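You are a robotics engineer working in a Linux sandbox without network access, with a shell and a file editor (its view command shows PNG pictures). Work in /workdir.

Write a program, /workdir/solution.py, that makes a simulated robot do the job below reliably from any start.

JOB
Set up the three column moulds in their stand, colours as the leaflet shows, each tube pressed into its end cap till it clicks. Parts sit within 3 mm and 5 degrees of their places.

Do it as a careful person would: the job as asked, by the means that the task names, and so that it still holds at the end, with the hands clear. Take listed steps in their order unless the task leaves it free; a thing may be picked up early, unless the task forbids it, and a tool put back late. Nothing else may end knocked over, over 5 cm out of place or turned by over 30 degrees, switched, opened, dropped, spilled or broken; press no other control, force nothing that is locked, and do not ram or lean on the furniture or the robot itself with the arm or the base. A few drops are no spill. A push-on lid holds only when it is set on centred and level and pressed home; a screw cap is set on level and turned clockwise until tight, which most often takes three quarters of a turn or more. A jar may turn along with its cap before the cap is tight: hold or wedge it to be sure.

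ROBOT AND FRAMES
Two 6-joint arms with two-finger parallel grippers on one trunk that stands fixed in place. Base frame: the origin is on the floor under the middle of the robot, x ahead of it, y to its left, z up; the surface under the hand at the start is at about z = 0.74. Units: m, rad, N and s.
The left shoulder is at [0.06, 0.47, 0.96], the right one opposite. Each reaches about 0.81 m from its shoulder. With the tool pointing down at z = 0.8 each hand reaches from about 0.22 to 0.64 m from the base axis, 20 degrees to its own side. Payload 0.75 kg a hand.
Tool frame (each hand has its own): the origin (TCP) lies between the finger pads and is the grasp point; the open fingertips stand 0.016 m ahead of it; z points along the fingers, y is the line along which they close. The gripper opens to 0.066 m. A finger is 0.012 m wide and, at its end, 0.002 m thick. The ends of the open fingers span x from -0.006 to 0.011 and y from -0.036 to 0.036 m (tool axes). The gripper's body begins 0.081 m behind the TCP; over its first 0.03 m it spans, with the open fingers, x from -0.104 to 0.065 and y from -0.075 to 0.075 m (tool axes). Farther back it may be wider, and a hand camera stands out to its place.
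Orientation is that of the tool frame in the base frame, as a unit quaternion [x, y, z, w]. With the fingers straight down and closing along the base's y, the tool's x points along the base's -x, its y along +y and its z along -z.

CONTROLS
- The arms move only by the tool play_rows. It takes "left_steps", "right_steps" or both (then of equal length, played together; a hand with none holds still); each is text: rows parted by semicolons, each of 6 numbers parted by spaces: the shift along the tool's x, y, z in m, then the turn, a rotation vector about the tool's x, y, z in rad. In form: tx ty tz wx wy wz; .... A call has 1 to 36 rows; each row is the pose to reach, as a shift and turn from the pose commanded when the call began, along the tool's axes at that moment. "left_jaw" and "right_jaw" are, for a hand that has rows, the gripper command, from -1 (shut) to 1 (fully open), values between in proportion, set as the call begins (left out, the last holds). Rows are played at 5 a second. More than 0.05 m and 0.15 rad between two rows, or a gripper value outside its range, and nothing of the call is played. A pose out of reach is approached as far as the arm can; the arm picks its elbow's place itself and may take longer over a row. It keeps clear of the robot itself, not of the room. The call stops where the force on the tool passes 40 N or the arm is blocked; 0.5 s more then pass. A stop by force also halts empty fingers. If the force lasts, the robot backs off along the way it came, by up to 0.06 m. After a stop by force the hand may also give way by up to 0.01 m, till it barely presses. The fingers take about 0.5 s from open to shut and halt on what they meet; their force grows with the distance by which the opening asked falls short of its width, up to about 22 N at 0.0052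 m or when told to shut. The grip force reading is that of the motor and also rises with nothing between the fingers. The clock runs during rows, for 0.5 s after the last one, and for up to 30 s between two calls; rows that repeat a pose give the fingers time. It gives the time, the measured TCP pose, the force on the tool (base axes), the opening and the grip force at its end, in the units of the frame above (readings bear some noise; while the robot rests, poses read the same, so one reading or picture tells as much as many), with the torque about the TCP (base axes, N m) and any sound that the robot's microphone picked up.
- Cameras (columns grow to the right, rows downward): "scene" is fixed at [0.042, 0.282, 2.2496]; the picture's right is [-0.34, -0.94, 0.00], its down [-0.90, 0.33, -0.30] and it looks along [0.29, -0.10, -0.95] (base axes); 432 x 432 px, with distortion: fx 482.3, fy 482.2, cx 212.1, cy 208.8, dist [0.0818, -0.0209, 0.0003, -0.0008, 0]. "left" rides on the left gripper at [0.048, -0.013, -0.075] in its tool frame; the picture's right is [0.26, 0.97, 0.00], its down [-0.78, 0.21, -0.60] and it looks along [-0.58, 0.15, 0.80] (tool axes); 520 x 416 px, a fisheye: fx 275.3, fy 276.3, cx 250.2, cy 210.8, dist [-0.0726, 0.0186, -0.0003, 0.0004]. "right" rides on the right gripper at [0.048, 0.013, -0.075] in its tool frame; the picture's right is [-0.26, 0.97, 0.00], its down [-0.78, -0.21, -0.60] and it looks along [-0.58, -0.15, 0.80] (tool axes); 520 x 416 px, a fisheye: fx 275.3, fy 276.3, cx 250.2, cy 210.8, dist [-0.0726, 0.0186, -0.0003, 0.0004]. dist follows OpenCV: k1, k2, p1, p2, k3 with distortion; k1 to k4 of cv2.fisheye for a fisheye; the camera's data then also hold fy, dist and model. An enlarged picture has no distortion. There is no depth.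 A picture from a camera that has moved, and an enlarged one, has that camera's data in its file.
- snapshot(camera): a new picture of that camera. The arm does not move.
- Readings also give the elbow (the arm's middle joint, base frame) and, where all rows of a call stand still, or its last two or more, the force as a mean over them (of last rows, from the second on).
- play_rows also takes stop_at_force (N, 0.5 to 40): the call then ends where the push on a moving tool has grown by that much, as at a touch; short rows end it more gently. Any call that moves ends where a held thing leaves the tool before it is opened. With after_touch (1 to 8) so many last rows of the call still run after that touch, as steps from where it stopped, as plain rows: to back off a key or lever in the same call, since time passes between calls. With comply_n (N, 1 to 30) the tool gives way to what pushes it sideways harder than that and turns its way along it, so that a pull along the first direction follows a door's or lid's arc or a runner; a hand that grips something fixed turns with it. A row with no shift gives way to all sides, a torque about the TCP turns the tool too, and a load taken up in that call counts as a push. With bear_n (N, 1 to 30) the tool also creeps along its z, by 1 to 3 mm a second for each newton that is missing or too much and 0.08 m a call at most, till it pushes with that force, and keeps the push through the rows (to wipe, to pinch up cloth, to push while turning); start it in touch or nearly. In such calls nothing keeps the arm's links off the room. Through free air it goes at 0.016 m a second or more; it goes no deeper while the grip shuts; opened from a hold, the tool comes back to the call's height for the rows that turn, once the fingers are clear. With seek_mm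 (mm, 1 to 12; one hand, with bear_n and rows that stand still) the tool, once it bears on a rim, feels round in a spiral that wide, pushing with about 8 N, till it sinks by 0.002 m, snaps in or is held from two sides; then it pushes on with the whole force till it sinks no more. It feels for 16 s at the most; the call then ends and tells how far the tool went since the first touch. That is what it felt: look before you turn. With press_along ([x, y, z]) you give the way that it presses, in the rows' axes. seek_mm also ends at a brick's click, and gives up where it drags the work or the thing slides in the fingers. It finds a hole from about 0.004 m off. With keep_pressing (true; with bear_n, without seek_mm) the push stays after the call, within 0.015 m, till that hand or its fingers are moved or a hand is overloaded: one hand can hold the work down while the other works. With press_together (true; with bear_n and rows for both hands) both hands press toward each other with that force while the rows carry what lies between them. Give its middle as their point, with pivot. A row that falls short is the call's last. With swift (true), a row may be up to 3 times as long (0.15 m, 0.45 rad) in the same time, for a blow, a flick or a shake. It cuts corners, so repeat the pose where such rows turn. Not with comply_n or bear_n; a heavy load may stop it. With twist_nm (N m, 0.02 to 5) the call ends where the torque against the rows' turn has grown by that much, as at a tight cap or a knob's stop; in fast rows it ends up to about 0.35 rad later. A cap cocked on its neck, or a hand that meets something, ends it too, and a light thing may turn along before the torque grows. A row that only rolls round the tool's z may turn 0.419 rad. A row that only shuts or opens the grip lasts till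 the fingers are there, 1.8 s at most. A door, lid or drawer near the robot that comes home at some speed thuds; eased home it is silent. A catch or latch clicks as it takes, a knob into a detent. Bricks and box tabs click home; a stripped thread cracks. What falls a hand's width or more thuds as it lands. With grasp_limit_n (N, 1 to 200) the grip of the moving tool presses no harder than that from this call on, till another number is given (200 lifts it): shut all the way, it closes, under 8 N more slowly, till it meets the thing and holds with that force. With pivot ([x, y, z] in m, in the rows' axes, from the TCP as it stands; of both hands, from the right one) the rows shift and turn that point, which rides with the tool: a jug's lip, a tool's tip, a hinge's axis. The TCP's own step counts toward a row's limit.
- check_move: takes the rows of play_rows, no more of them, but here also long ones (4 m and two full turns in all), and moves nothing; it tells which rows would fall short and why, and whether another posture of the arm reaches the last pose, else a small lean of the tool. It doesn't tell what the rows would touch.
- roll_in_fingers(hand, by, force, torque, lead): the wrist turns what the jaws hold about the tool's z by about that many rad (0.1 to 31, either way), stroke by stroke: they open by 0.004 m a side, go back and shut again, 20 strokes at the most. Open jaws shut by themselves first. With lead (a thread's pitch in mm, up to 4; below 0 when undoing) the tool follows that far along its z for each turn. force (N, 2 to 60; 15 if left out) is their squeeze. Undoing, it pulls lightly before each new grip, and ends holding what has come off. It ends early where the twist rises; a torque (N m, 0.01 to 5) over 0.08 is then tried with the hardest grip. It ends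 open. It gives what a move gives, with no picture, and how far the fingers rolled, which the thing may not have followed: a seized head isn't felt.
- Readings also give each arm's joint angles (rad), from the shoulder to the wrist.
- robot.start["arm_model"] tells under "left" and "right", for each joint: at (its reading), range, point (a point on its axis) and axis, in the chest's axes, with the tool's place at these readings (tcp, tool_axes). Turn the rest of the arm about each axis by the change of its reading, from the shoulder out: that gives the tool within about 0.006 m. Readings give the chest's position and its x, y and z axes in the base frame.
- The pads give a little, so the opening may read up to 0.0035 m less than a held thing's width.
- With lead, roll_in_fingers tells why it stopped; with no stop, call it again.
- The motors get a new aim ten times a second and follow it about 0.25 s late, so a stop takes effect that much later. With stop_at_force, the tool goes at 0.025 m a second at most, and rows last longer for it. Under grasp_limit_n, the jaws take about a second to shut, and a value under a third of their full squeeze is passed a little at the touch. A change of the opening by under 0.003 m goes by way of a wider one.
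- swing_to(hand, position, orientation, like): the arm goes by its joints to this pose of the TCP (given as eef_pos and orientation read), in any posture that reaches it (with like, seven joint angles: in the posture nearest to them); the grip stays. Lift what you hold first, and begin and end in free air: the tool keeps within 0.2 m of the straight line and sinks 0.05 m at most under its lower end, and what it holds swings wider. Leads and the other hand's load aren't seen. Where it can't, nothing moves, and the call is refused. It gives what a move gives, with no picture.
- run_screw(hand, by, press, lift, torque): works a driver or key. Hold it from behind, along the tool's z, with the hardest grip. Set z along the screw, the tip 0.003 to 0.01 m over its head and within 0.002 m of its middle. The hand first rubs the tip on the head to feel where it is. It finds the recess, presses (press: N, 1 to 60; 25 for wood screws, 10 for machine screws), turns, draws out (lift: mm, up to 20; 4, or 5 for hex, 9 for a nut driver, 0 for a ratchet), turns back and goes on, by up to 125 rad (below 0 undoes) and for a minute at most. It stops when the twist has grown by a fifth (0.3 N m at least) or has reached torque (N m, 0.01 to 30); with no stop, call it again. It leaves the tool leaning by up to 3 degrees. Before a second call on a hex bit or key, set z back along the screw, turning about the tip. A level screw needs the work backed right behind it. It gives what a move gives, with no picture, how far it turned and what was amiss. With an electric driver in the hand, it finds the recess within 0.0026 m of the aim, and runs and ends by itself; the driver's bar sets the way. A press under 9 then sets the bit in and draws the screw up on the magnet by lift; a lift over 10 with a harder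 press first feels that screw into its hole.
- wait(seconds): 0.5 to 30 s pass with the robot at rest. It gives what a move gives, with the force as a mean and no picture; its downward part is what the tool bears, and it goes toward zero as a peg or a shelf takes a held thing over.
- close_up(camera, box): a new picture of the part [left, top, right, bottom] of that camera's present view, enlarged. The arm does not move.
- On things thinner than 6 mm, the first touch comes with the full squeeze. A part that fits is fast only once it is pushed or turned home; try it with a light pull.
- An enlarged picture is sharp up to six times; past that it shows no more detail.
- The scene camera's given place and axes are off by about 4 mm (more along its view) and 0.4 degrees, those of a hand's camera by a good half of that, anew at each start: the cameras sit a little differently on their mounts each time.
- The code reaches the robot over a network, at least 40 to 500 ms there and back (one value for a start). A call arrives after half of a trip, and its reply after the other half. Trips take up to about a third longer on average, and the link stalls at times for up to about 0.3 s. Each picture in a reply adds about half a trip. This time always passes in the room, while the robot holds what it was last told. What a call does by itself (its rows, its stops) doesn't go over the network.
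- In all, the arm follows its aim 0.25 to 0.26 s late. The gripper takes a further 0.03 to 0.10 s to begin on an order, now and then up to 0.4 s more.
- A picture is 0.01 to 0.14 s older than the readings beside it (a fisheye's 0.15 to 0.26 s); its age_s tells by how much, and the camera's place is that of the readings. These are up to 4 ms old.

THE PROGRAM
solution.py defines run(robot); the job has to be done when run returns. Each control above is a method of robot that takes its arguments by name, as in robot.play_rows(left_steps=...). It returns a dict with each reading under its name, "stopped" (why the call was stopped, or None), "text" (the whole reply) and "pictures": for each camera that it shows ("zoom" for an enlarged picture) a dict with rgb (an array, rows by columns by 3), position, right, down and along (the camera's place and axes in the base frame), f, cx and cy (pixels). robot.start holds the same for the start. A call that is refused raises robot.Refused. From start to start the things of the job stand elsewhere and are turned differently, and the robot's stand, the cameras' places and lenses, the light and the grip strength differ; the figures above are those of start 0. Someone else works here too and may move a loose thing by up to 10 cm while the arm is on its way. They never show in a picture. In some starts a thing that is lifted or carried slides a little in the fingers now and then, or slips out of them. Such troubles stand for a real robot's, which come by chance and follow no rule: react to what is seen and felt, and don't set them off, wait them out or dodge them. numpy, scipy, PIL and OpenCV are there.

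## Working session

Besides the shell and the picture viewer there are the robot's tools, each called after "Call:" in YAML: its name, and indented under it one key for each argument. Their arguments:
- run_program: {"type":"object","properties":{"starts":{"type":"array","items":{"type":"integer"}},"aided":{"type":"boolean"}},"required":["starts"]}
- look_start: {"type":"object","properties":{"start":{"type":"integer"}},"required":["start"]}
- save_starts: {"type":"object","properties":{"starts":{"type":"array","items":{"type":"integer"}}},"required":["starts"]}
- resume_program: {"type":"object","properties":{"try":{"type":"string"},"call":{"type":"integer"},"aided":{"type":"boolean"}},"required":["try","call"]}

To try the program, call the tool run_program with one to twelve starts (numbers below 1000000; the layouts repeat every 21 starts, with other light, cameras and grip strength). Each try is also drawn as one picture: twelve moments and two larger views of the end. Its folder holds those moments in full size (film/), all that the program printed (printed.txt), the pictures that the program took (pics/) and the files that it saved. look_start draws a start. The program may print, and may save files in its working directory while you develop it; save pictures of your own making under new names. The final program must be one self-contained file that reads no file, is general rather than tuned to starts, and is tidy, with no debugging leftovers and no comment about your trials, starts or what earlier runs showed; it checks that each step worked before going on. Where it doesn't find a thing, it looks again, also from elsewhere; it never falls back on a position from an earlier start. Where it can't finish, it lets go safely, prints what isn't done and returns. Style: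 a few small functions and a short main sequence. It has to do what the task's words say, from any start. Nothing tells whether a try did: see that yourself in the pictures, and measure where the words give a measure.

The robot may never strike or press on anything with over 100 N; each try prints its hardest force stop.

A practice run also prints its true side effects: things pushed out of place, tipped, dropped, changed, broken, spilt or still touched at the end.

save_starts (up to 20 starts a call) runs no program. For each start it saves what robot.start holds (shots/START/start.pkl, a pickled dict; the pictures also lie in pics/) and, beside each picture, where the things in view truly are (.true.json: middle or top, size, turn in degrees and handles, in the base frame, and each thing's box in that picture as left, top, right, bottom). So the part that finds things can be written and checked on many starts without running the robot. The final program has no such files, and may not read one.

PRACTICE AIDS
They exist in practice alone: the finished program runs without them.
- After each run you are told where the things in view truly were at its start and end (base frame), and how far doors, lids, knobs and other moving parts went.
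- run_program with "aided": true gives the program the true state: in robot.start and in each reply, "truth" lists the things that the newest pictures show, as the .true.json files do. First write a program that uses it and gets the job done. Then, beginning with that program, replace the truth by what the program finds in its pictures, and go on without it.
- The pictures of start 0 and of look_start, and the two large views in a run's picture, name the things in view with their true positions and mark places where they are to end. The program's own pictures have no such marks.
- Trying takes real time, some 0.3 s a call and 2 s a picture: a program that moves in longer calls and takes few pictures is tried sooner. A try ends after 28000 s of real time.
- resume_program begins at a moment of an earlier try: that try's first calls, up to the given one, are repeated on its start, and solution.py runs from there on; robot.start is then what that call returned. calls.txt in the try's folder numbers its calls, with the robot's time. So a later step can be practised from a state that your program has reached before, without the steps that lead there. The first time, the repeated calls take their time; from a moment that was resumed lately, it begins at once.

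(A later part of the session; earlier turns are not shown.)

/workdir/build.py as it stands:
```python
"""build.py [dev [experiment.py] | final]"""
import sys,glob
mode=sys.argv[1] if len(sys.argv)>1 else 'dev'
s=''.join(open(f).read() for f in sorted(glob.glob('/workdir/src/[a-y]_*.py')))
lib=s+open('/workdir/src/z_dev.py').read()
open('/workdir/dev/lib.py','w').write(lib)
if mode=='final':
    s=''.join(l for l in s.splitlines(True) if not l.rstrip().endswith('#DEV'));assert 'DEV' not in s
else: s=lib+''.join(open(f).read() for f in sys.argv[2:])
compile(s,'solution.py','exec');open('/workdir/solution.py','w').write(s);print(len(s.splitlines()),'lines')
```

```bash
cd /workdir && python3 build.py final && sed -n 1,600p solution.py
```

```text
1306 lines
"""Sets up the three column moulds: end caps, yoke, tubes, rods and rod guides, in the leaflet's order.

Things are found by fitting the edges of their shapes to enlarged pictures. One hand carries a part while the
other hand's camera watches it into its place. Shapes are given in mm, everything else in m and rad.
"""
from collections import namedtuple
from contextlib import suppress
from dataclasses import dataclass, replace
from itertools import chain, product

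import cv2
import numpy as np
from numpy.linalg import inv, norm
from scipy.spatial import cKDTree
from scipy.spatial.transform import Rotation

MM = 0.001
X, Y, Z = np.eye(3)
TABLE_Z, BOARD_Z = 0.740, 0.749

# A solid is a round (size: radius) or square (size: half sides) slab with round holes (y, radius) down to floor.
Solid = namedtuple("Solid", "z0 z1 size holes floor y rims", defaults=((), -1, 0, None))
Wire = namedtuple("Wire", "start end")
PITCH = 72
SHAPES = {
    "stand": [Solid(0, 18, (55, 155), [(k * PITCH, 29.05) for k in (-1, 0, 1)], 10.5),
              *(Solid(*size, y=y) for y in (-135, 135) for size in ((18, 68, 9), (68, 86, 5), (88, 89, 3.5)))],
    "yoke": [Solid(0, 12, (34, 106), [(k * PITCH, 25.8) for k in (-1, 0, 1)]),
             *(Solid(0, 12, (16, 24.5), [(k * 135, 5.6)], y=k * 130.5) for k in (-1, 1))],
    "cap": [Solid(0, 24, 28.4, [(0, 26.4)], 2.7)],
    "tube": [Solid(0, 110, 25, [(0, 21.9)], 70, rims=[0, 110]), Solid(98, 110, 27.5, [(0, 25)], rims=[110])],
    "rod": [Solid(0, 4, 20.8, [(0, 18.5)]), Solid(4, 146, 4), Solid(149, 150, 2.2)],
    "guide": [Solid(8, 21, 27.5, [(0, 18.05)], rims=[21]), Solid(0, 8, 21.3, [(0, 18.05)], rims=[0]), Solid(6, 21, 8.2, [(0, 5)])],
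    "leaflet": [Solid(-4, 0, (148.5, 210))],
    "board": [Solid(-9, 0, (150, 425))],
    "battens": [Solid(0, 16, (46, 4), y=y) for y in (-36, 36)],
    "trunk": [Solid(600, 832, (128, 620)), *(Solid(832, 1000, 85, y=y) for y in (-470, 470))],
    "finger": [Solid(z, z + 19, (8 + 0.37 * (5 - z), 3 + 0.2 * (5 - z)), y=2.5 + 0.2 * (5 - z)) for z in (-2, -21, -40, -59)],
    "palm": [Solid(-100, -70, (24, 77)), Solid(-140, -95, (112, 26)), Solid(-240, -95, (42, 36))],
    "fingers": [Wire((a[0], k * a[1], a[2]), (b[0], k * b[1], b[2])) for k in (-1, 1) for a, b in (
        ((-22.2, 38.7, -45), (-0.8, 33, 15.8)), ((-0.8, 33, 15.8), (9, 33.3, 16.6)), ((9, 33.3, 16.6), (16.7, 50.4, -22)))],
}
HEIGHT = {"stand": 18, "yoke": 12, "cap": 24, "tube": 110, "rod": 150, "guide": 21, "leaflet": 0, "fingers": 0}
ROUND, SQUAT = ("cap", "tube", "rod", "guide"), ("cap", "guide")


class Setback(Exception):
    """A step did not work out."""


class Slip(Setback):
    """A part has left the fingers."""


@dataclass(eq=False)
class Thing:
    kind: str
    colour: str
    pose: np.ndarray = None
    slot: int = None
    riders: tuple = ()  # things that move with it, with poses in its frame

    def __str__(self):
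        return f"{self.colour} {self.kind}"

    def at(self, pose):
        return replace(self, pose=pose)

    @property
    def middle(self):
        return apply(self.pose, Z * HEIGHT[self.kind] * MM / 2)


# ---------------------------------------------------------------- geometry

def unit(v):
    return v / np.maximum(norm(v, axis=-1, keepdims=True), 1e-12)


def shift(v):
    v = np.asarray(v, float)
    pose = np.tile(np.eye(4), v.shape[:-1] + (1, 1))
    pose[..., :3, 3] = v
    return pose


def turn(axis, angle=1.0):
    v = np.multiply.outer(angle, axis)
    pose = shift(0 * v)
    pose[..., :3, :3] = Rotation.from_rotvec(v.reshape(-1, 3)).as_matrix().reshape(v.shape + (3,))
    return pose


def apply(pose, points):
    return points @ np.swapaxes(pose[..., :3, :3], -1, -2) + (pose[..., None, :3, 3] if pose.ndim > 2 else pose[:3, 3])


def motion(step, pivot):
    """The transform that shifts by step[:3] and turns by step[3:] about the pivot."""
    return shift(pivot + step[:3]) @ turn(step[3:]) @ shift(-pivot)


def difference(a, b):
    """The shift and turn that take pose b to pose a."""
    turned = Rotation.from_matrix(a[..., :3, :3] @ np.swapaxes(b[..., :3, :3], -1, -2))
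    return np.concatenate([a[..., :3, 3] - b[..., :3, 3], turned.as_rotvec()], -1)


def offset(a, b, spin=0):
    """Like difference, for things that look the same after half a turn about their axis or, without spin, any turn."""
    if not spin:
        return np.r_[a[:3, 3] - b[:3, 3], np.cross(b[:3, 2], a[:3, 2])]
    return min(difference(a, b), difference(a @ turn(Z, np.pi), b), key=norm)


def tilt(pose):
    return np.arccos(np.clip(pose[2, 2], -1, 1))


def line_points(a, b, step):
    a, b = np.array(a, float), np.array(b, float)
    n = int(norm(b - a) / step)
    return np.linspace(a, b, n + 2)[1:-1], np.tile(unit(b - a), (n, 1))


def ring_points(centre, radius):
    t = np.linspace(0, 2 * np.pi, int(max(8, 2.2 * radius)), endpoint=False)[:, None]
    return centre + radius * (np.cos(t) * X + np.sin(t) * Y), np.cos(t) * Y - np.sin(t) * X


def solid_edges(s, eye):
    """Yields points and tangents along the edges and outlines of a solid, as seen from the eye."""
    if isinstance(s, Wire):
        yield line_points(s.start, s.end, 1.5)
        return
    foot, top = np.array([[0, s.y, s.z0], [0, s.y, s.z1]], float)
    for (y, radius), z in product(s.holes, s.rims or (s.z1, max(s.z0, s.floor))):
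        yield ring_points((0, y, z), radius)
    if not np.isscalar(s.size):
        corners = top + np.array([[1, 1, 0], [1, -1, 0], [-1, -1, 0], [-1, 1, 0]]) * (*s.size, 0)
        yield from (line_points(corners[k - 1], corners[k], 5) for k in range(4))
        return
    side = unit(np.cross(Z, eye - top))
    near = min(1, s.size / norm((eye - top)[:2]))
    yield ring_points(foot, s.size)
    yield ring_points(top, s.size)
    for k in (-1, 1):
        out = s.size * (near * np.cross(side, Z) + k * np.sqrt(1 - near ** 2) * side)
        yield line_points(foot + out, top + out, 3)


def hidden(thing, points, eye, skin):
    """Which of the points the thing, less its skin, hides from the eye."""
    p = apply(inv(thing.pose), points) / MM
    ray = apply(inv(thing.pose), eye) / MM - p + 1e-9
    out = np.zeros(len(p), bool)
    for s in (s for s in SHAPES[thing.kind] if isinstance(s, Solid)):
        w, l = np.broadcast_to(s.size, 2) - skin
        t = (np.array([[[-w, s.y - l, s.z0 + skin]], [[w, s.y + l, s.z1 - skin]]]) - p) / ray
        enter, leave = t.min(0).max(1).clip(0), t.max(0).min(1).clip(None, 1)
        if np.isscalar(s.size):
            q, flat = p[:, :2] - (0, s.y), (ray[:, :2] ** 2).sum(1)
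            mid = -(q * ray[:, :2]).sum(1) / flat
            half = np.sqrt((mid ** 2 - ((q * q).sum(1) - w * w) / flat).clip(0))
            enter, leave = np.maximum(enter, mid - half), np.minimum(leave, mid + half)
        hit, ends = leave > enter, p + np.stack([enter, leave])[..., None] * ray
        for y, radius in s.holes:
            hit &= ~((np.hypot(ends[..., 0], ends[..., 1] - y) < radius + skin) & (ends[..., 2] > s.floor - skin)).all(0)
        out |= hit
    return out


def visible(things, points, eye, skin=0.25):
    """Which of the points none of the things hides from the eye."""
    seen = np.ones(len(points), bool)
    for thing in things:
        seen[seen] = ~hidden(thing, points[seen], eye, skin)
    return seen


def distance(things, points):
    """How far each point is from the nearest of the things; holes count as filled, pins as stouter than they are."""
    out = np.full(points.shape[:-1], 1000.0)
    for thing in things:
        x, y, z = np.moveaxis(apply(inv(thing.pose), points) / MM, -1, 0)
        for s in SHAPES[thing.kind]:
            beside = np.hypot(x, y - s.y) - max(s.size, 10) if np.isscalar(s.size) else np.maximum(abs(x) - s.size[0], abs(y - s.y) - s.size[1])
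            over = np.maximum(s.z0 - z, z - s.z1)
            out = np.minimum(out, np.maximum(np.maximum(beside, over), 0.707 * (beside + over)))
    return out * MM


def block(xs, ys, zs, step=14):
    """Points on the faces of a box."""
    axes = [np.linspace(a, b, int(np.ceil((b - a) / step)) + 1) for a, b in (xs, ys, zs)]
    return np.array([p for p in product(*axes) if any(v in limits for v, limits in zip(p, (xs, ys, zs)))])


def surface(thing):
    """Points spread over the thing."""
    points = []
    for s in SHAPES[thing.kind]:
        if np.isscalar(s.size):
            points += [ring_points((0, s.y, z), s.size)[0][::4] for z in np.linspace(s.z0, s.z1, (s.z1 - s.z0) // 15 + 2)]
        else:
            points.append(block((-s.size[0], s.size[0]), (s.y - s.size[1], s.y + s.size[1]), (s.z0, s.z1), 24))
    return apply(thing.pose, np.vstack(points) * MM)


def extent(kind):
    """The radius of the ball that a thing fills."""
    thing = Thing(kind, "", np.eye(4))
    return norm(surface(thing) - thing.middle, axis=1).max()


# ---------------------------------------------------------------- pictures

# Hue in degrees (from, to), least saturation and brightness, and the saturation up to which a glaring pixel counts anyway.
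COLOURS = {"orange": (5, 28, 0.35, 25, 0), "yellow": (40, 72, 0.35, 85, 0.35), "teal": (165, 205, 0.3, 25, 0),
           "purple": (245, 310, 0.17, 25, 0), "wooden": (22, 62, 0.25, 25, 0.25), "white": (0, 0, 1, 85, 0.25)}
Fit = namedtuple("Fit", "pose share count doubt", defaults=[0, None])


class View:
    """A picture with the pose of its camera."""

    def __init__(self, picture, pose=None):
        self.lens, self.rgb, self.pose = picture, picture["rgb"], pose
        self.tones = 16 * np.sqrt(self.rgb.astype(np.float32))
        self.size = np.array(self.rgb.shape[1::-1])
        if pose is None:
            axes = np.c_[picture["right"], picture["down"], picture["along"]]
            self.pose = shift(picture["position"]) @ turn(Rotation.from_matrix(axes).as_rotvec())

    @property
    def eye(self):
        return self.pose[:3, 3]

    def project(self, points):
        lens, p = self.lens, (points - self.eye) @ self.pose[:3, :3]
        r = np.arctan2(norm(p[..., :2], axis=-1), p[..., 2])
        if lens.get("model") != "fisheye":
            r = np.tan(r.clip(0, 1.5))
        k = lens.get("dist", (0, 0))
        r = r * (1 + k[0] * r ** 2 + k[1] * r ** 4)
        return unit(p[..., :2]) * r[..., None] * (lens["f"], lens.get("fy", lens["f"])) + (lens["cx"], lens["cy"])

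    def slopes(self, points):
        """How the points' pixels change with their places."""
        return np.stack([(self.project(points + 1e-5 * e) - self.project(points)) / 1e-5 for e in (X, Y, Z)], -1)

    def on_level(self, pixels, z):
        """Where the pixels of an enlarged picture meet the level z."""
        flat = (np.asarray(pixels, float) - (self.lens["cx"], self.lens["cy"])) / self.lens["f"]
        rays = flat @ self.pose[:3, :2].T + self.pose[:3, 2]
        return self.eye + rays * (z - self.eye[2]) / rays[..., 2:]

    def mask(self, colour, known):
        """Where the picture shows the colour outside the known things."""
        rgb = self.rgb.astype(np.float32) + 1
        dull = rgb[rgb.min(2) > 0.72 * rgb.max(2)]
        cast = np.median(dull / dull.mean(1, keepdims=True), axis=0) ** 0.7 if len(dull) else 1
        hue, sat, value = cv2.split(cv2.cvtColor(rgb / cast, cv2.COLOR_RGB2HSV))
        low, high, vivid, bright, pale = COLOURS[colour]
        glaring = self.rgb.max(2) > 1.25 * cv2.medianBlur(self.rgb.max(2), 255)
        mask = (value > bright) & ((hue > low) & (hue < high) & (sat > vivid) | glaring & (sat < pale))
        mask[mask] = visible(known, self.on_level(np.argwhere(mask)[:, ::-1], TABLE_Z), self.eye, -3)
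        return np.uint8(mask)

    def outline(self, thing, screens=()):
        """The thing's visible edge points, their pixels and the edges' normals in the picture."""
        pieces, points, ahead = [thing, *(rider.at(thing.pose @ rider.pose) for rider in thing.riders)], [], []
        for piece in pieces:
            eye = apply(inv(piece.pose), self.eye) / MM
            p, d = map(np.vstack, zip(*(edge for s in SHAPES[piece.kind] for edge in solid_edges(s, eye))))
            points.append(apply(piece.pose, p * MM))
            ahead.append(apply(piece.pose, (p + 0.1 * d) * MM))
        points, ahead = np.vstack(points), np.vstack(ahead)
        pixels = self.project(points)
        keep = ((pixels > 4) & (pixels < self.size - 5)).all(1)
        keep[keep] = visible((*pieces, *screens), points[keep], self.eye)
        return points[keep], pixels[keep], unit(self.project(ahead[keep]) - pixels[keep])[:, ::-1] * (-1, 1)

    def edges(self, pixels, normals, reach):
        """How far along each normal the likeliest edge lies, and its weight (0 where there is none)."""
        steps = np.arange(-np.ceil(reach) - 2, np.ceil(reach) + 2.1, 0.5)
        grid, along = pixels[:, None] + steps[:, None] * normals[:, None], normals[:, None, ::-1] * (1, -1)
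        a, b, c = (cv2.remap(self.tones, np.float32(grid + k * along), None, cv2.INTER_CUBIC, borderMode=cv2.BORDER_REPLICATE)
                   for k in (-1.5, 0, 1.5))
        profile, steps = (a + b + c) / 3, steps[3:-3]
        slope = norm(profile[:, 4:] - profile[:, :-4], axis=2)
        left, mid, right = slope[:, :-2], slope[:, 1:-1], slope[:, 2:]
        peak = (mid >= left) & (mid > right) & (mid > 7) & (norm(a - c, axis=2)[:, 3:-3] < 0.68 * mid)
        weight = peak * mid / (mid + 20)
        gap = peak * (steps + 0.25 * (left - right) / np.minimum(left + right - 2 * mid, -1e-6))
        best = np.arange(len(pixels)), (weight * np.exp(-0.5 * (steps / (0.6 * reach)) ** 2)).argmax(1)
        return gap[best], weight[best]


def votes(view, points, pixels, normals):
    """How much each edge point counts: those that fall on one spot of the picture share a vote."""
    a, b = cKDTree(pixels).query_pairs(1.5 * MM * view.lens["f"] / norm(points[0] - view.eye), output_type="ndarray").T
    same = abs(((pixels[a] - pixels[b]) * normals[a]).sum(1)) < 1.5
    return 1 / (1 + np.bincount(np.r_[a[same], b[same]], minlength=len(pixels)))


def refine(view, thing, slack, screens, expected, reaches=(8, 8, 5, 5, 3, 3, 2, 1.5)):
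    """Moves the thing till its edges meet the picture's; it may stray by about slack from the expected pose."""
    pose, prior = thing.pose, np.diag(1 / np.square(slack))
    for reach in reaches:
        points, pixels, normals = view.outline(thing.at(pose), screens)
        if len(points) < 12:
            return Fit(thing.pose, 0)
        gap, weight = view.edges(pixels, normals, reach)
        good = (weight > 0) & (abs(gap) < 0.9)
        weight = weight / (1 + (gap / (0.35 * reach)) ** 2)
        pull = np.einsum("ni,nij->nj", normals, view.slopes(points))
        jacobian = np.c_[pull, np.cross(points - pose[:3, 3], pull)]
        spin = np.r_[0, 0, 0, pose[:3, 2]] * 1000 * (thing.kind in ROUND)
        doubt = inv(prior + np.outer(spin, spin) + jacobian.T * weight @ jacobian)
        pose = motion(doubt @ (prior @ difference(expected, pose) + jacobian.T * weight @ gap), pose[:3, 3]) @ pose
< truncated lines 323-346 >
        template, vote, (nx, ny) = np.zeros((h, w, 2), np.float32), votes(view, points, pixels, normals), normals.T
        np.add.at(template, (cells[:, 1] - v, cells[:, 0] - u), np.c_[vote * (nx * nx - ny * ny), vote * 2 * nx * ny])
        _, score, _, at = cv2.minMaxLoc(cv2.matchTemplate(field[v:v + h + 2 * r, u:u + w + 2 * r], template, cv2.TM_CCORR))
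        gap = np.linalg.pinv(view.slopes(points.mean(0))) @ (np.array(at) - r) / scale
        found.append((score / (vote.sum() + 20), shift(gap) @ pose))
    return sorted(found, key=lambda f: -f[0])


def locate(view, thing, slack, spread, screens=(), variants=(np.zeros(6),), tries=3):
    """The best fit of the thing within spread of its pose; variants are other shifts and turns to start from."""
    starts = match(view, thing, [motion(v, thing.middle) @ thing.pose for v in variants], spread, screens)[:tries]
    fits = [refine(view, thing.at(pose), slack, screens, thing.pose) for pose in (thing.pose, *(p for _, p in starts))]
    best = max(fits, key=lambda fit: fit.count)
    return best


def triangulate(views, thing, slack, spread, screens, variants):
    """The pose of the thing that agrees best with the views, the clearest one leading; None if none shows it."""
    lead = max((locate(view, thing, slack, spread, screens, variants, 2) for view in views), key=lambda fit: fit.share * fit.count, default=None)
    if not lead or lead.share < 0.5:
        return None
    weights, steps = [np.diag(loose(0.01, 0.1) ** -2)], []
    for view in views:
        fit, depth = locate(view, thing.at(lead.pose), slack / 2, 0.003, screens), np.r_[0.004 * (thing.middle - view.eye), 0, 0, 0]
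        if fit.share > 0.5:
            weights.append((2 * fit.share - 0.8) ** 3 * inv(2 * fit.doubt + np.outer(depth, depth) + np.diag(loose(0.0003, 0.002) ** 2)))
            steps.append(weights[-1] @ difference(fit.pose, lead.pose))
    return motion(np.linalg.solve(sum(weights), sum(steps, np.zeros(6))), lead.pose[:3, 3]) @ lead.pose


def loose(metres, radians, height=None):
    return np.array([metres, metres, height or metres, radians, radians, radians])


def depths_and_rolls(view, thing, depth, roll):
    sight = thing.middle - view.eye
    return [np.r_[sight * d, unit(sight) * a] for d in np.arange(-depth, depth + 0.001, 0.03) for a in np.arange(-roll, roll + 0.001, 0.02)]


def leans(*angles, count=8):
    around = np.arange(count) * 2 * np.pi / count
    return [np.zeros(6)] + [np.r_[0, 0, 0, a * np.cos(t), a * np.sin(t), 0] for a in angles for t in around]


def close_up(robot, camera, pose, centre, radius):
    """An enlarged view of the ball round the centre, from the camera at that pose."""
    whole = View(robot.start["pictures"][camera], pose)
    half = max(whole.size[0] / 12, whole.lens["f"] * min(0.58, np.arctan2(radius, norm(centre - whole.eye))))
    middle = whole.project(centre).clip(30, whole.size - 30)
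    box = np.r_[(middle - half).clip(0), np.minimum(middle + half, whole.size)].astype(int)
    return View(robot.close_up(camera=camera, box=box.tolist())["pictures"]["zoom"], pose)


# ---------------------------------------------------------------- arms

UPPER_ARM, ELBOW_CRANK, FOREARM, HAND = 0.3059, 0.1974, 0.3, 0.1997
OPEN = 0.066
WIDTH = {"cap": 0.057, "guide": 0.055, "tube": 0.053, "rod": 0.008, "yoke": 0.022}  # where the fingers hold a part
# How far each joint stays behind its command: always, and for each metre of lever that the hand's weight has on it.
FRICTION, DRAG, SAG = np.array([[2.3, 4.8, 6.4, 3, 3.5, 5.3], [0, 31, 0, 0, 0, 0], [0, 52, 22, 94, 16, 0]]) / 1000
EASY_JOINTS = np.array([1, 0, 1, 0.5, 1, 0])
FLAW_SIZES = np.r_[0.015, 0.015, 0.02, 0.05, 0.05, 0.05, loose(0.01, 0.003, 0.004), 0.02, 0.02, 0.02]
WAISTS = (1.45, 2.0, 2.6, -0.3, -0.9, -1.45)  # how far outward a parked arm may be turned, the usual first
CAMERA_AXES = np.array([[0.256, 0.9666, 0], [-0.7757, 0.2054, -0.5967], [-0.5768, 0.153, 0.8025]]).T
FINGER = np.array([(x, y, 16 - back) for back in (0, 8, 16, 26, 36, 48, 61, 74)
                   for x in np.linspace(max(-1 - 0.37 * back, -25), min(9 + 0.35 * back, 31), 2 + back // 18)
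                   for y in np.linspace(0.094 * back, min(2.5 + 0.44 * back, 27), 2 + back // 30)]) * MM
HOUSING = np.vstack([block((-20, 25), (-77, 77), (-100, -70)), block((38, 66), (-27, 27), (-94, -70)),
                     block((-112, -88), (-25, 25), (-125, -100)), block((-88, -40), (-25, 25), (-142, -112)),
                     block((-42, 30), (-36, 36), (-235, -100), 20)]) * MM
SLEEVE = block((-24, 24), (-28, 28), (0, 290), 48) * MM


def hand_points(opening):
    finger = FINGER + Y * opening / 2
    return np.vstack([finger, finger * (1, -1, 1), HOUSING])


class Arm:
    """One arm. Joint angles are as the motors read them; poses are true ones, by what its camera has taught."""

    def __init__(self, robot, name):
        self.robot, self.name, self.side = robot, name, 1 if name == "left" else -1
        self.shoulder = np.add(robot.start["arm_model"][name]["point"][1], robot.start["chest position"])
        mirror = np.diag([1, self.side, 1])
        axes = mirror @ CAMERA_AXES * (self.side, 1, 1)
        self.mount = shift(mirror @ (0.048, -0.013, -0.075)) @ turn(Rotation.from_matrix(axes).as_rotvec())
        self.sightings, self.flaws = [], np.zeros(len(FLAW_SIZES))
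        self.friction, self.opening, self.clicked = FRICTION, OPEN, False
        self.other = self.held = self.grip = self.source = None
        self.read(robot.start)
        self.command = self.q - SAG * self.levers(self.q)

    def links(self, q):
        """The poses of elbow and tool for ideal joints."""
        q = np.moveaxis(q, -1, 0)
        elbow = shift(self.shoulder) @ turn(Z, q[0]) @ turn(Y, q[1] + ELBOW_CRANK) @ shift(Z * UPPER_ARM) @ turn(Y, q[2] - ELBOW_CRANK)
        return elbow, elbow @ shift(Z * FOREARM) @ turn(Z, q[3]) @ turn(Y, q[4]) @ turn(Z, q[5]) @ shift(Z * HAND)

    def tool(self, q=None, flaws=None):
        q, flaws = self.q if q is None else q, self.flaws if flaws is None else flaws
        return shift(flaws[6:9]) @ self.links(q + flaws[:6])[1] @ motion(flaws[9:], 0 * Z)

    def parked(self, waist=WAISTS[0]):
        return np.array([self.side * waist, -0.45, 1.9, 0, 1.55, 0])

    @property
    def inward(self):
        return -apply(turn(Z, self.q[0]), X)

    def jacobian(self, q, point=np.eye(4)):
        poses = self.tool(q + 1e-5 * np.eye(7, 6)) @ point
        return difference(poses[:6], poses[6]).T / 1e-5

    def levers(self, q):
        heights = (self.tool(q[..., None, :] + 1e-5 * np.eye(7, 6)) @ shift(Z * -0.12))[..., 2, 3]
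        return (heights[..., 6:] - heights[..., :6]) / 1e-5

    def solve(self, poses):
        """The joint angles for tool poses; NaN where the arm does not get there."""
        poses = shift(-self.flaws[6:9]) @ poses @ inv(motion(self.flaws[9:], 0 * Z))
        x, y, z = np.moveaxis(poses[..., :3, 3] - HAND * poses[..., :3, 2] - self.shoulder, -1, 0)
        bend = np.arccos(np.clip((x * x + y * y + z * z - UPPER_ARM ** 2 - FOREARM ** 2) / (2 * UPPER_ARM * FOREARM), -1, 1))
        waist = np.arctan2(y, x)
        lift = np.arctan2(np.hypot(x, y), z) - np.arctan2(FOREARM * np.sin(bend), UPPER_ARM + FOREARM * np.cos(bend))
        m = turn(Y, -lift - bend) @ turn(Z, -waist) @ poses
        twist, pitch, roll = np.arctan2(m[..., 1, 2], m[..., 0, 2]), np.arccos(m[..., 2, 2].clip(-1, 1)), np.arctan2(m[..., 2, 1], -m[..., 2, 0])
        fine = ((bend > 0.2) & (bend < 2.5) & (np.hypot(x, y) > 0.19) & (lift < 1.39) & (abs(twist) < 2.9) & (abs(roll) < 3)
                & (pitch > 0.15) & (pitch < np.where(abs(roll) < 1.8, 2, 1.65)))
        q = np.stack([waist, lift - ELBOW_CRANK, bend + ELBOW_CRANK, twist, pitch, roll], -1) - self.flaws[:6]
        return np.where(fine[..., None], q, np.nan)

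    def learn(self, camera_pose):
        """Fits the arm's flaws to the places where its camera was seen to be."""
        self.sightings = [s for s in self.sightings if abs(s[0] - self.q).max() > 0.1] + [(self.q, camera_pose @ inv(self.mount))]
        postures, seen = map(np.array, zip(*self.sightings))

        def misses(flaws):
            return np.append(difference(self.tool(postures, flaws), seen) / loose(0.001, 0.004), flaws / FLAW_SIZES)
        now = misses(self.flaws)
        slopes = np.stack([(misses(self.flaws + 1e-5 * e) - now) / 1e-5 for e in np.eye(len(self.flaws))], 1)
        self.flaws = self.flaws - np.linalg.lstsq(slopes, now, rcond=None)[0]

    def body(self, q, opening=None):
        """Points on hand and forearm, for one or many postures."""
        elbow = shift(self.flaws[6:9]) @ self.links(q + self.flaws[:6])[0]
        return np.concatenate([apply(self.tool(q), hand_points(opening or self.opening)), apply(elbow, SLEEVE)], -2)

    def screens(self, q, width):
        """The hand as things that hide others."""
        fingers = self.tool(q) @ shift(X * 0.003) @ turn(Z, np.array([0, np.pi])) @ shift(Y * width / 2)
        return [Thing("palm", "black", self.tool(q)), *(Thing("finger", "black", pose) for pose in fingers)]

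    def look(self, centre, radius):
        return close_up(self.robot, self.name, self.tool() @ self.mount, centre, radius)

    def read(self, reply):
        q = np.delete(reply[self.name + "_joint angles"], 2) * (-self.side, 1, 1, -self.side, 1, -self.side)
        miss = reply[self.name + "_eef_pos"] - self.links(q)[1][:3, 3]
        slopes = self.jacobian(q)[:3]
        self.q = q + slopes.T @ np.linalg.solve(slopes @ slopes.T + 0.02 * np.eye(3), miss)
        self.width = reply[self.name + "_gripper_width"]
        self.clicked |= any(sound in reply["text"].partition("heard:")[2] for sound in ("snap", "click"))

    def play(self, commands, **options):
        """Sends joint commands as rows, split where they would be too long."""
        rows = [self.command]
        for q in commands:
            step = difference(self.links(q)[1], self.links(rows[-1])[1])
            rows += list(np.linspace(rows[-1], q, int(max(norm(step[:3]) / 0.047, norm(step[3:]) / 0.145)) + 2)[1:])
        for k in range(1, len(rows), 36):
            steps = inv(self.links(self.command)[1]) @ self.links(np.array(rows[k:k + 36]))[1]
            text = ";".join(" ".join(f"{v:.6f}" for v in difference(step, np.eye(4))) for step in steps)
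            reply = self.robot.play_rows(**{self.name + "_steps": text}, **options)
            self.read(reply)
            self.other.read(reply)
            self.command = rows[k:k + 36][-1]
            short = "out of reach" in reply["text"]
            if reply["stopped"] or short:
                self.command = self.q if reply["stopped"] else self.q - SAG * self.levers(self.q)
            self.check_grip()
            if reply["stopped"] or short:
                raise Setback(f"the {self.name} arm was {reply['stopped'] or 'at the end of its reach'}")

    def check_grip(self):
        part = self.held
        if part:
            part.pose = self.tool() @ self.grip
        if part and self.width < 0.4 * WIDTH[part.kind]:
            part.pose = self.held = None
            self.jaws(self.opening)
            raise Slip(f"the {part} has left the fingers")

    def follow(self, path, free=True, **options):
        """Goes through the postures, each joint led by its friction; where the way is free it learns from its miss."""
        leads = [np.zeros(6)]
        for step in np.diff([self.q, *path], axis=0):
            leads.append(np.where(abs(step) > 0.0003, np.sign(step), leads[-1]))
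        levers = self.levers(np.array(path))
        resting = path - SAG * levers
        commands = resting + leads[1:] * (self.friction + DRAG * levers)
        self.play([*commands, commands[-1], commands[-1], resting[-1]], **options)
        miss = (path[-1] - self.q).clip(-0.02, 0.02)
        if free:
            self.command = self.command - miss * (0.4, 0.55, 0.3, 0.3, 0.3, 0.3)
            self.friction = (self.friction + leads[-1] * miss * (0.1, 0.25, 0.06, 0.03, 0.06, 0.03)).clip(-0.2 * DRAG, 0.013)

    def towards(self, pose, point=np.eye(4), spin=1.0, q=None):
        """The nearest posture that brings a point of the tool to the pose; spin weighs its turn about the vertical."""
        q = self.q if q is None else q
        weight = np.array([1, 1, 1, 0.1, 0.1, 0.1 * spin])
        for _ in range(4):
            slopes, miss = self.jacobian(q, point) * weight[:, None], weight * offset(pose, self.tool(q) @ point, spin)
            q = q + np.linalg.solve(slopes.T @ slopes + 2e-4 * np.eye(6), slopes.T @ miss)
        return q

    def line(self, pose, point, spin, pace):
        """The postures that take a point of the tool straight to the pose."""
        begin, path = self.tool() @ point, [self.q]
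        step = offset(pose, begin, spin)
        for part in np.linspace(0, 1, int(max(norm(step[:3]) / pace, norm(step[3:5]) / 0.06)) + 2)[1:]:
            path.append(self.towards(motion(step * part, begin[:3, 3]) @ begin, point, spin, path[-1]))
        return np.array(path[1:])

    def slide(self, pose, point=np.eye(4), spin=1.0, pace=0.012, **options):
        self.follow(self.line(pose, point, spin, pace), **options)

    def wriggle(self, mouth, spin, width, heights):
        """Lowers what it holds from one height over the mouth to the other, circling by the easy joints to find its way in."""
        rows, corners = np.arange(33), [self.q, *(self.towards(shift(Z * z) @ mouth, self.grip, spin) for z in heights)]
        path = np.stack([np.interp(rows, (-1, 3, 24), joint) for joint in np.transpose(corners)], 1)
        path[4:, 1] = path[4:, 1].clip(path[3, 1] + 0.001)  # a shoulder on its way up would yield to the rim
        sweep = np.interp(rows, (2, 6, 28, 32), (0, 0.6 * width, width, 0)) * (0.65 * np.exp(0.8j * rows) + 0.35 * np.exp(0.35j * rows))
        slopes = self.jacobian(path[-1], self.grip)[:3] * EASY_JOINTS
        easy = slopes.T @ inv(slopes @ slopes.T + 0.0003 * np.eye(3))
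        self.follow(path + np.c_[sweep.real, sweep.imag] @ easy.T[:2] * EASY_JOINTS, free=False)

    def rise(self, height, inward=0.0):
        self.slide(shift(Z * height + self.inward * inward) @ self.tool())

    def settle(self, pose, point=np.eye(4), spin=1.0, within=0.001, tries=4):
        """Moves a point of the tool to the pose, again and again till the readings agree."""
        for _ in range(tries):
            miss = offset(pose, self.tool() @ point, spin)
            if norm(miss * (1, 1, 0.35, 0.03, 0.03, 0.03 * spin)) < within:
                return
            self.slide(pose, point, spin)

    def jaws(self, opening):
        self.opening = opening or self.opening
        self.play([self.command] * 3, **{self.name + "_jaw": float(np.clip(2 * opening / OPEN - 1, -1, 1))})


# ---------------------------------------------------------------- the bench as the scene camera shows it
```

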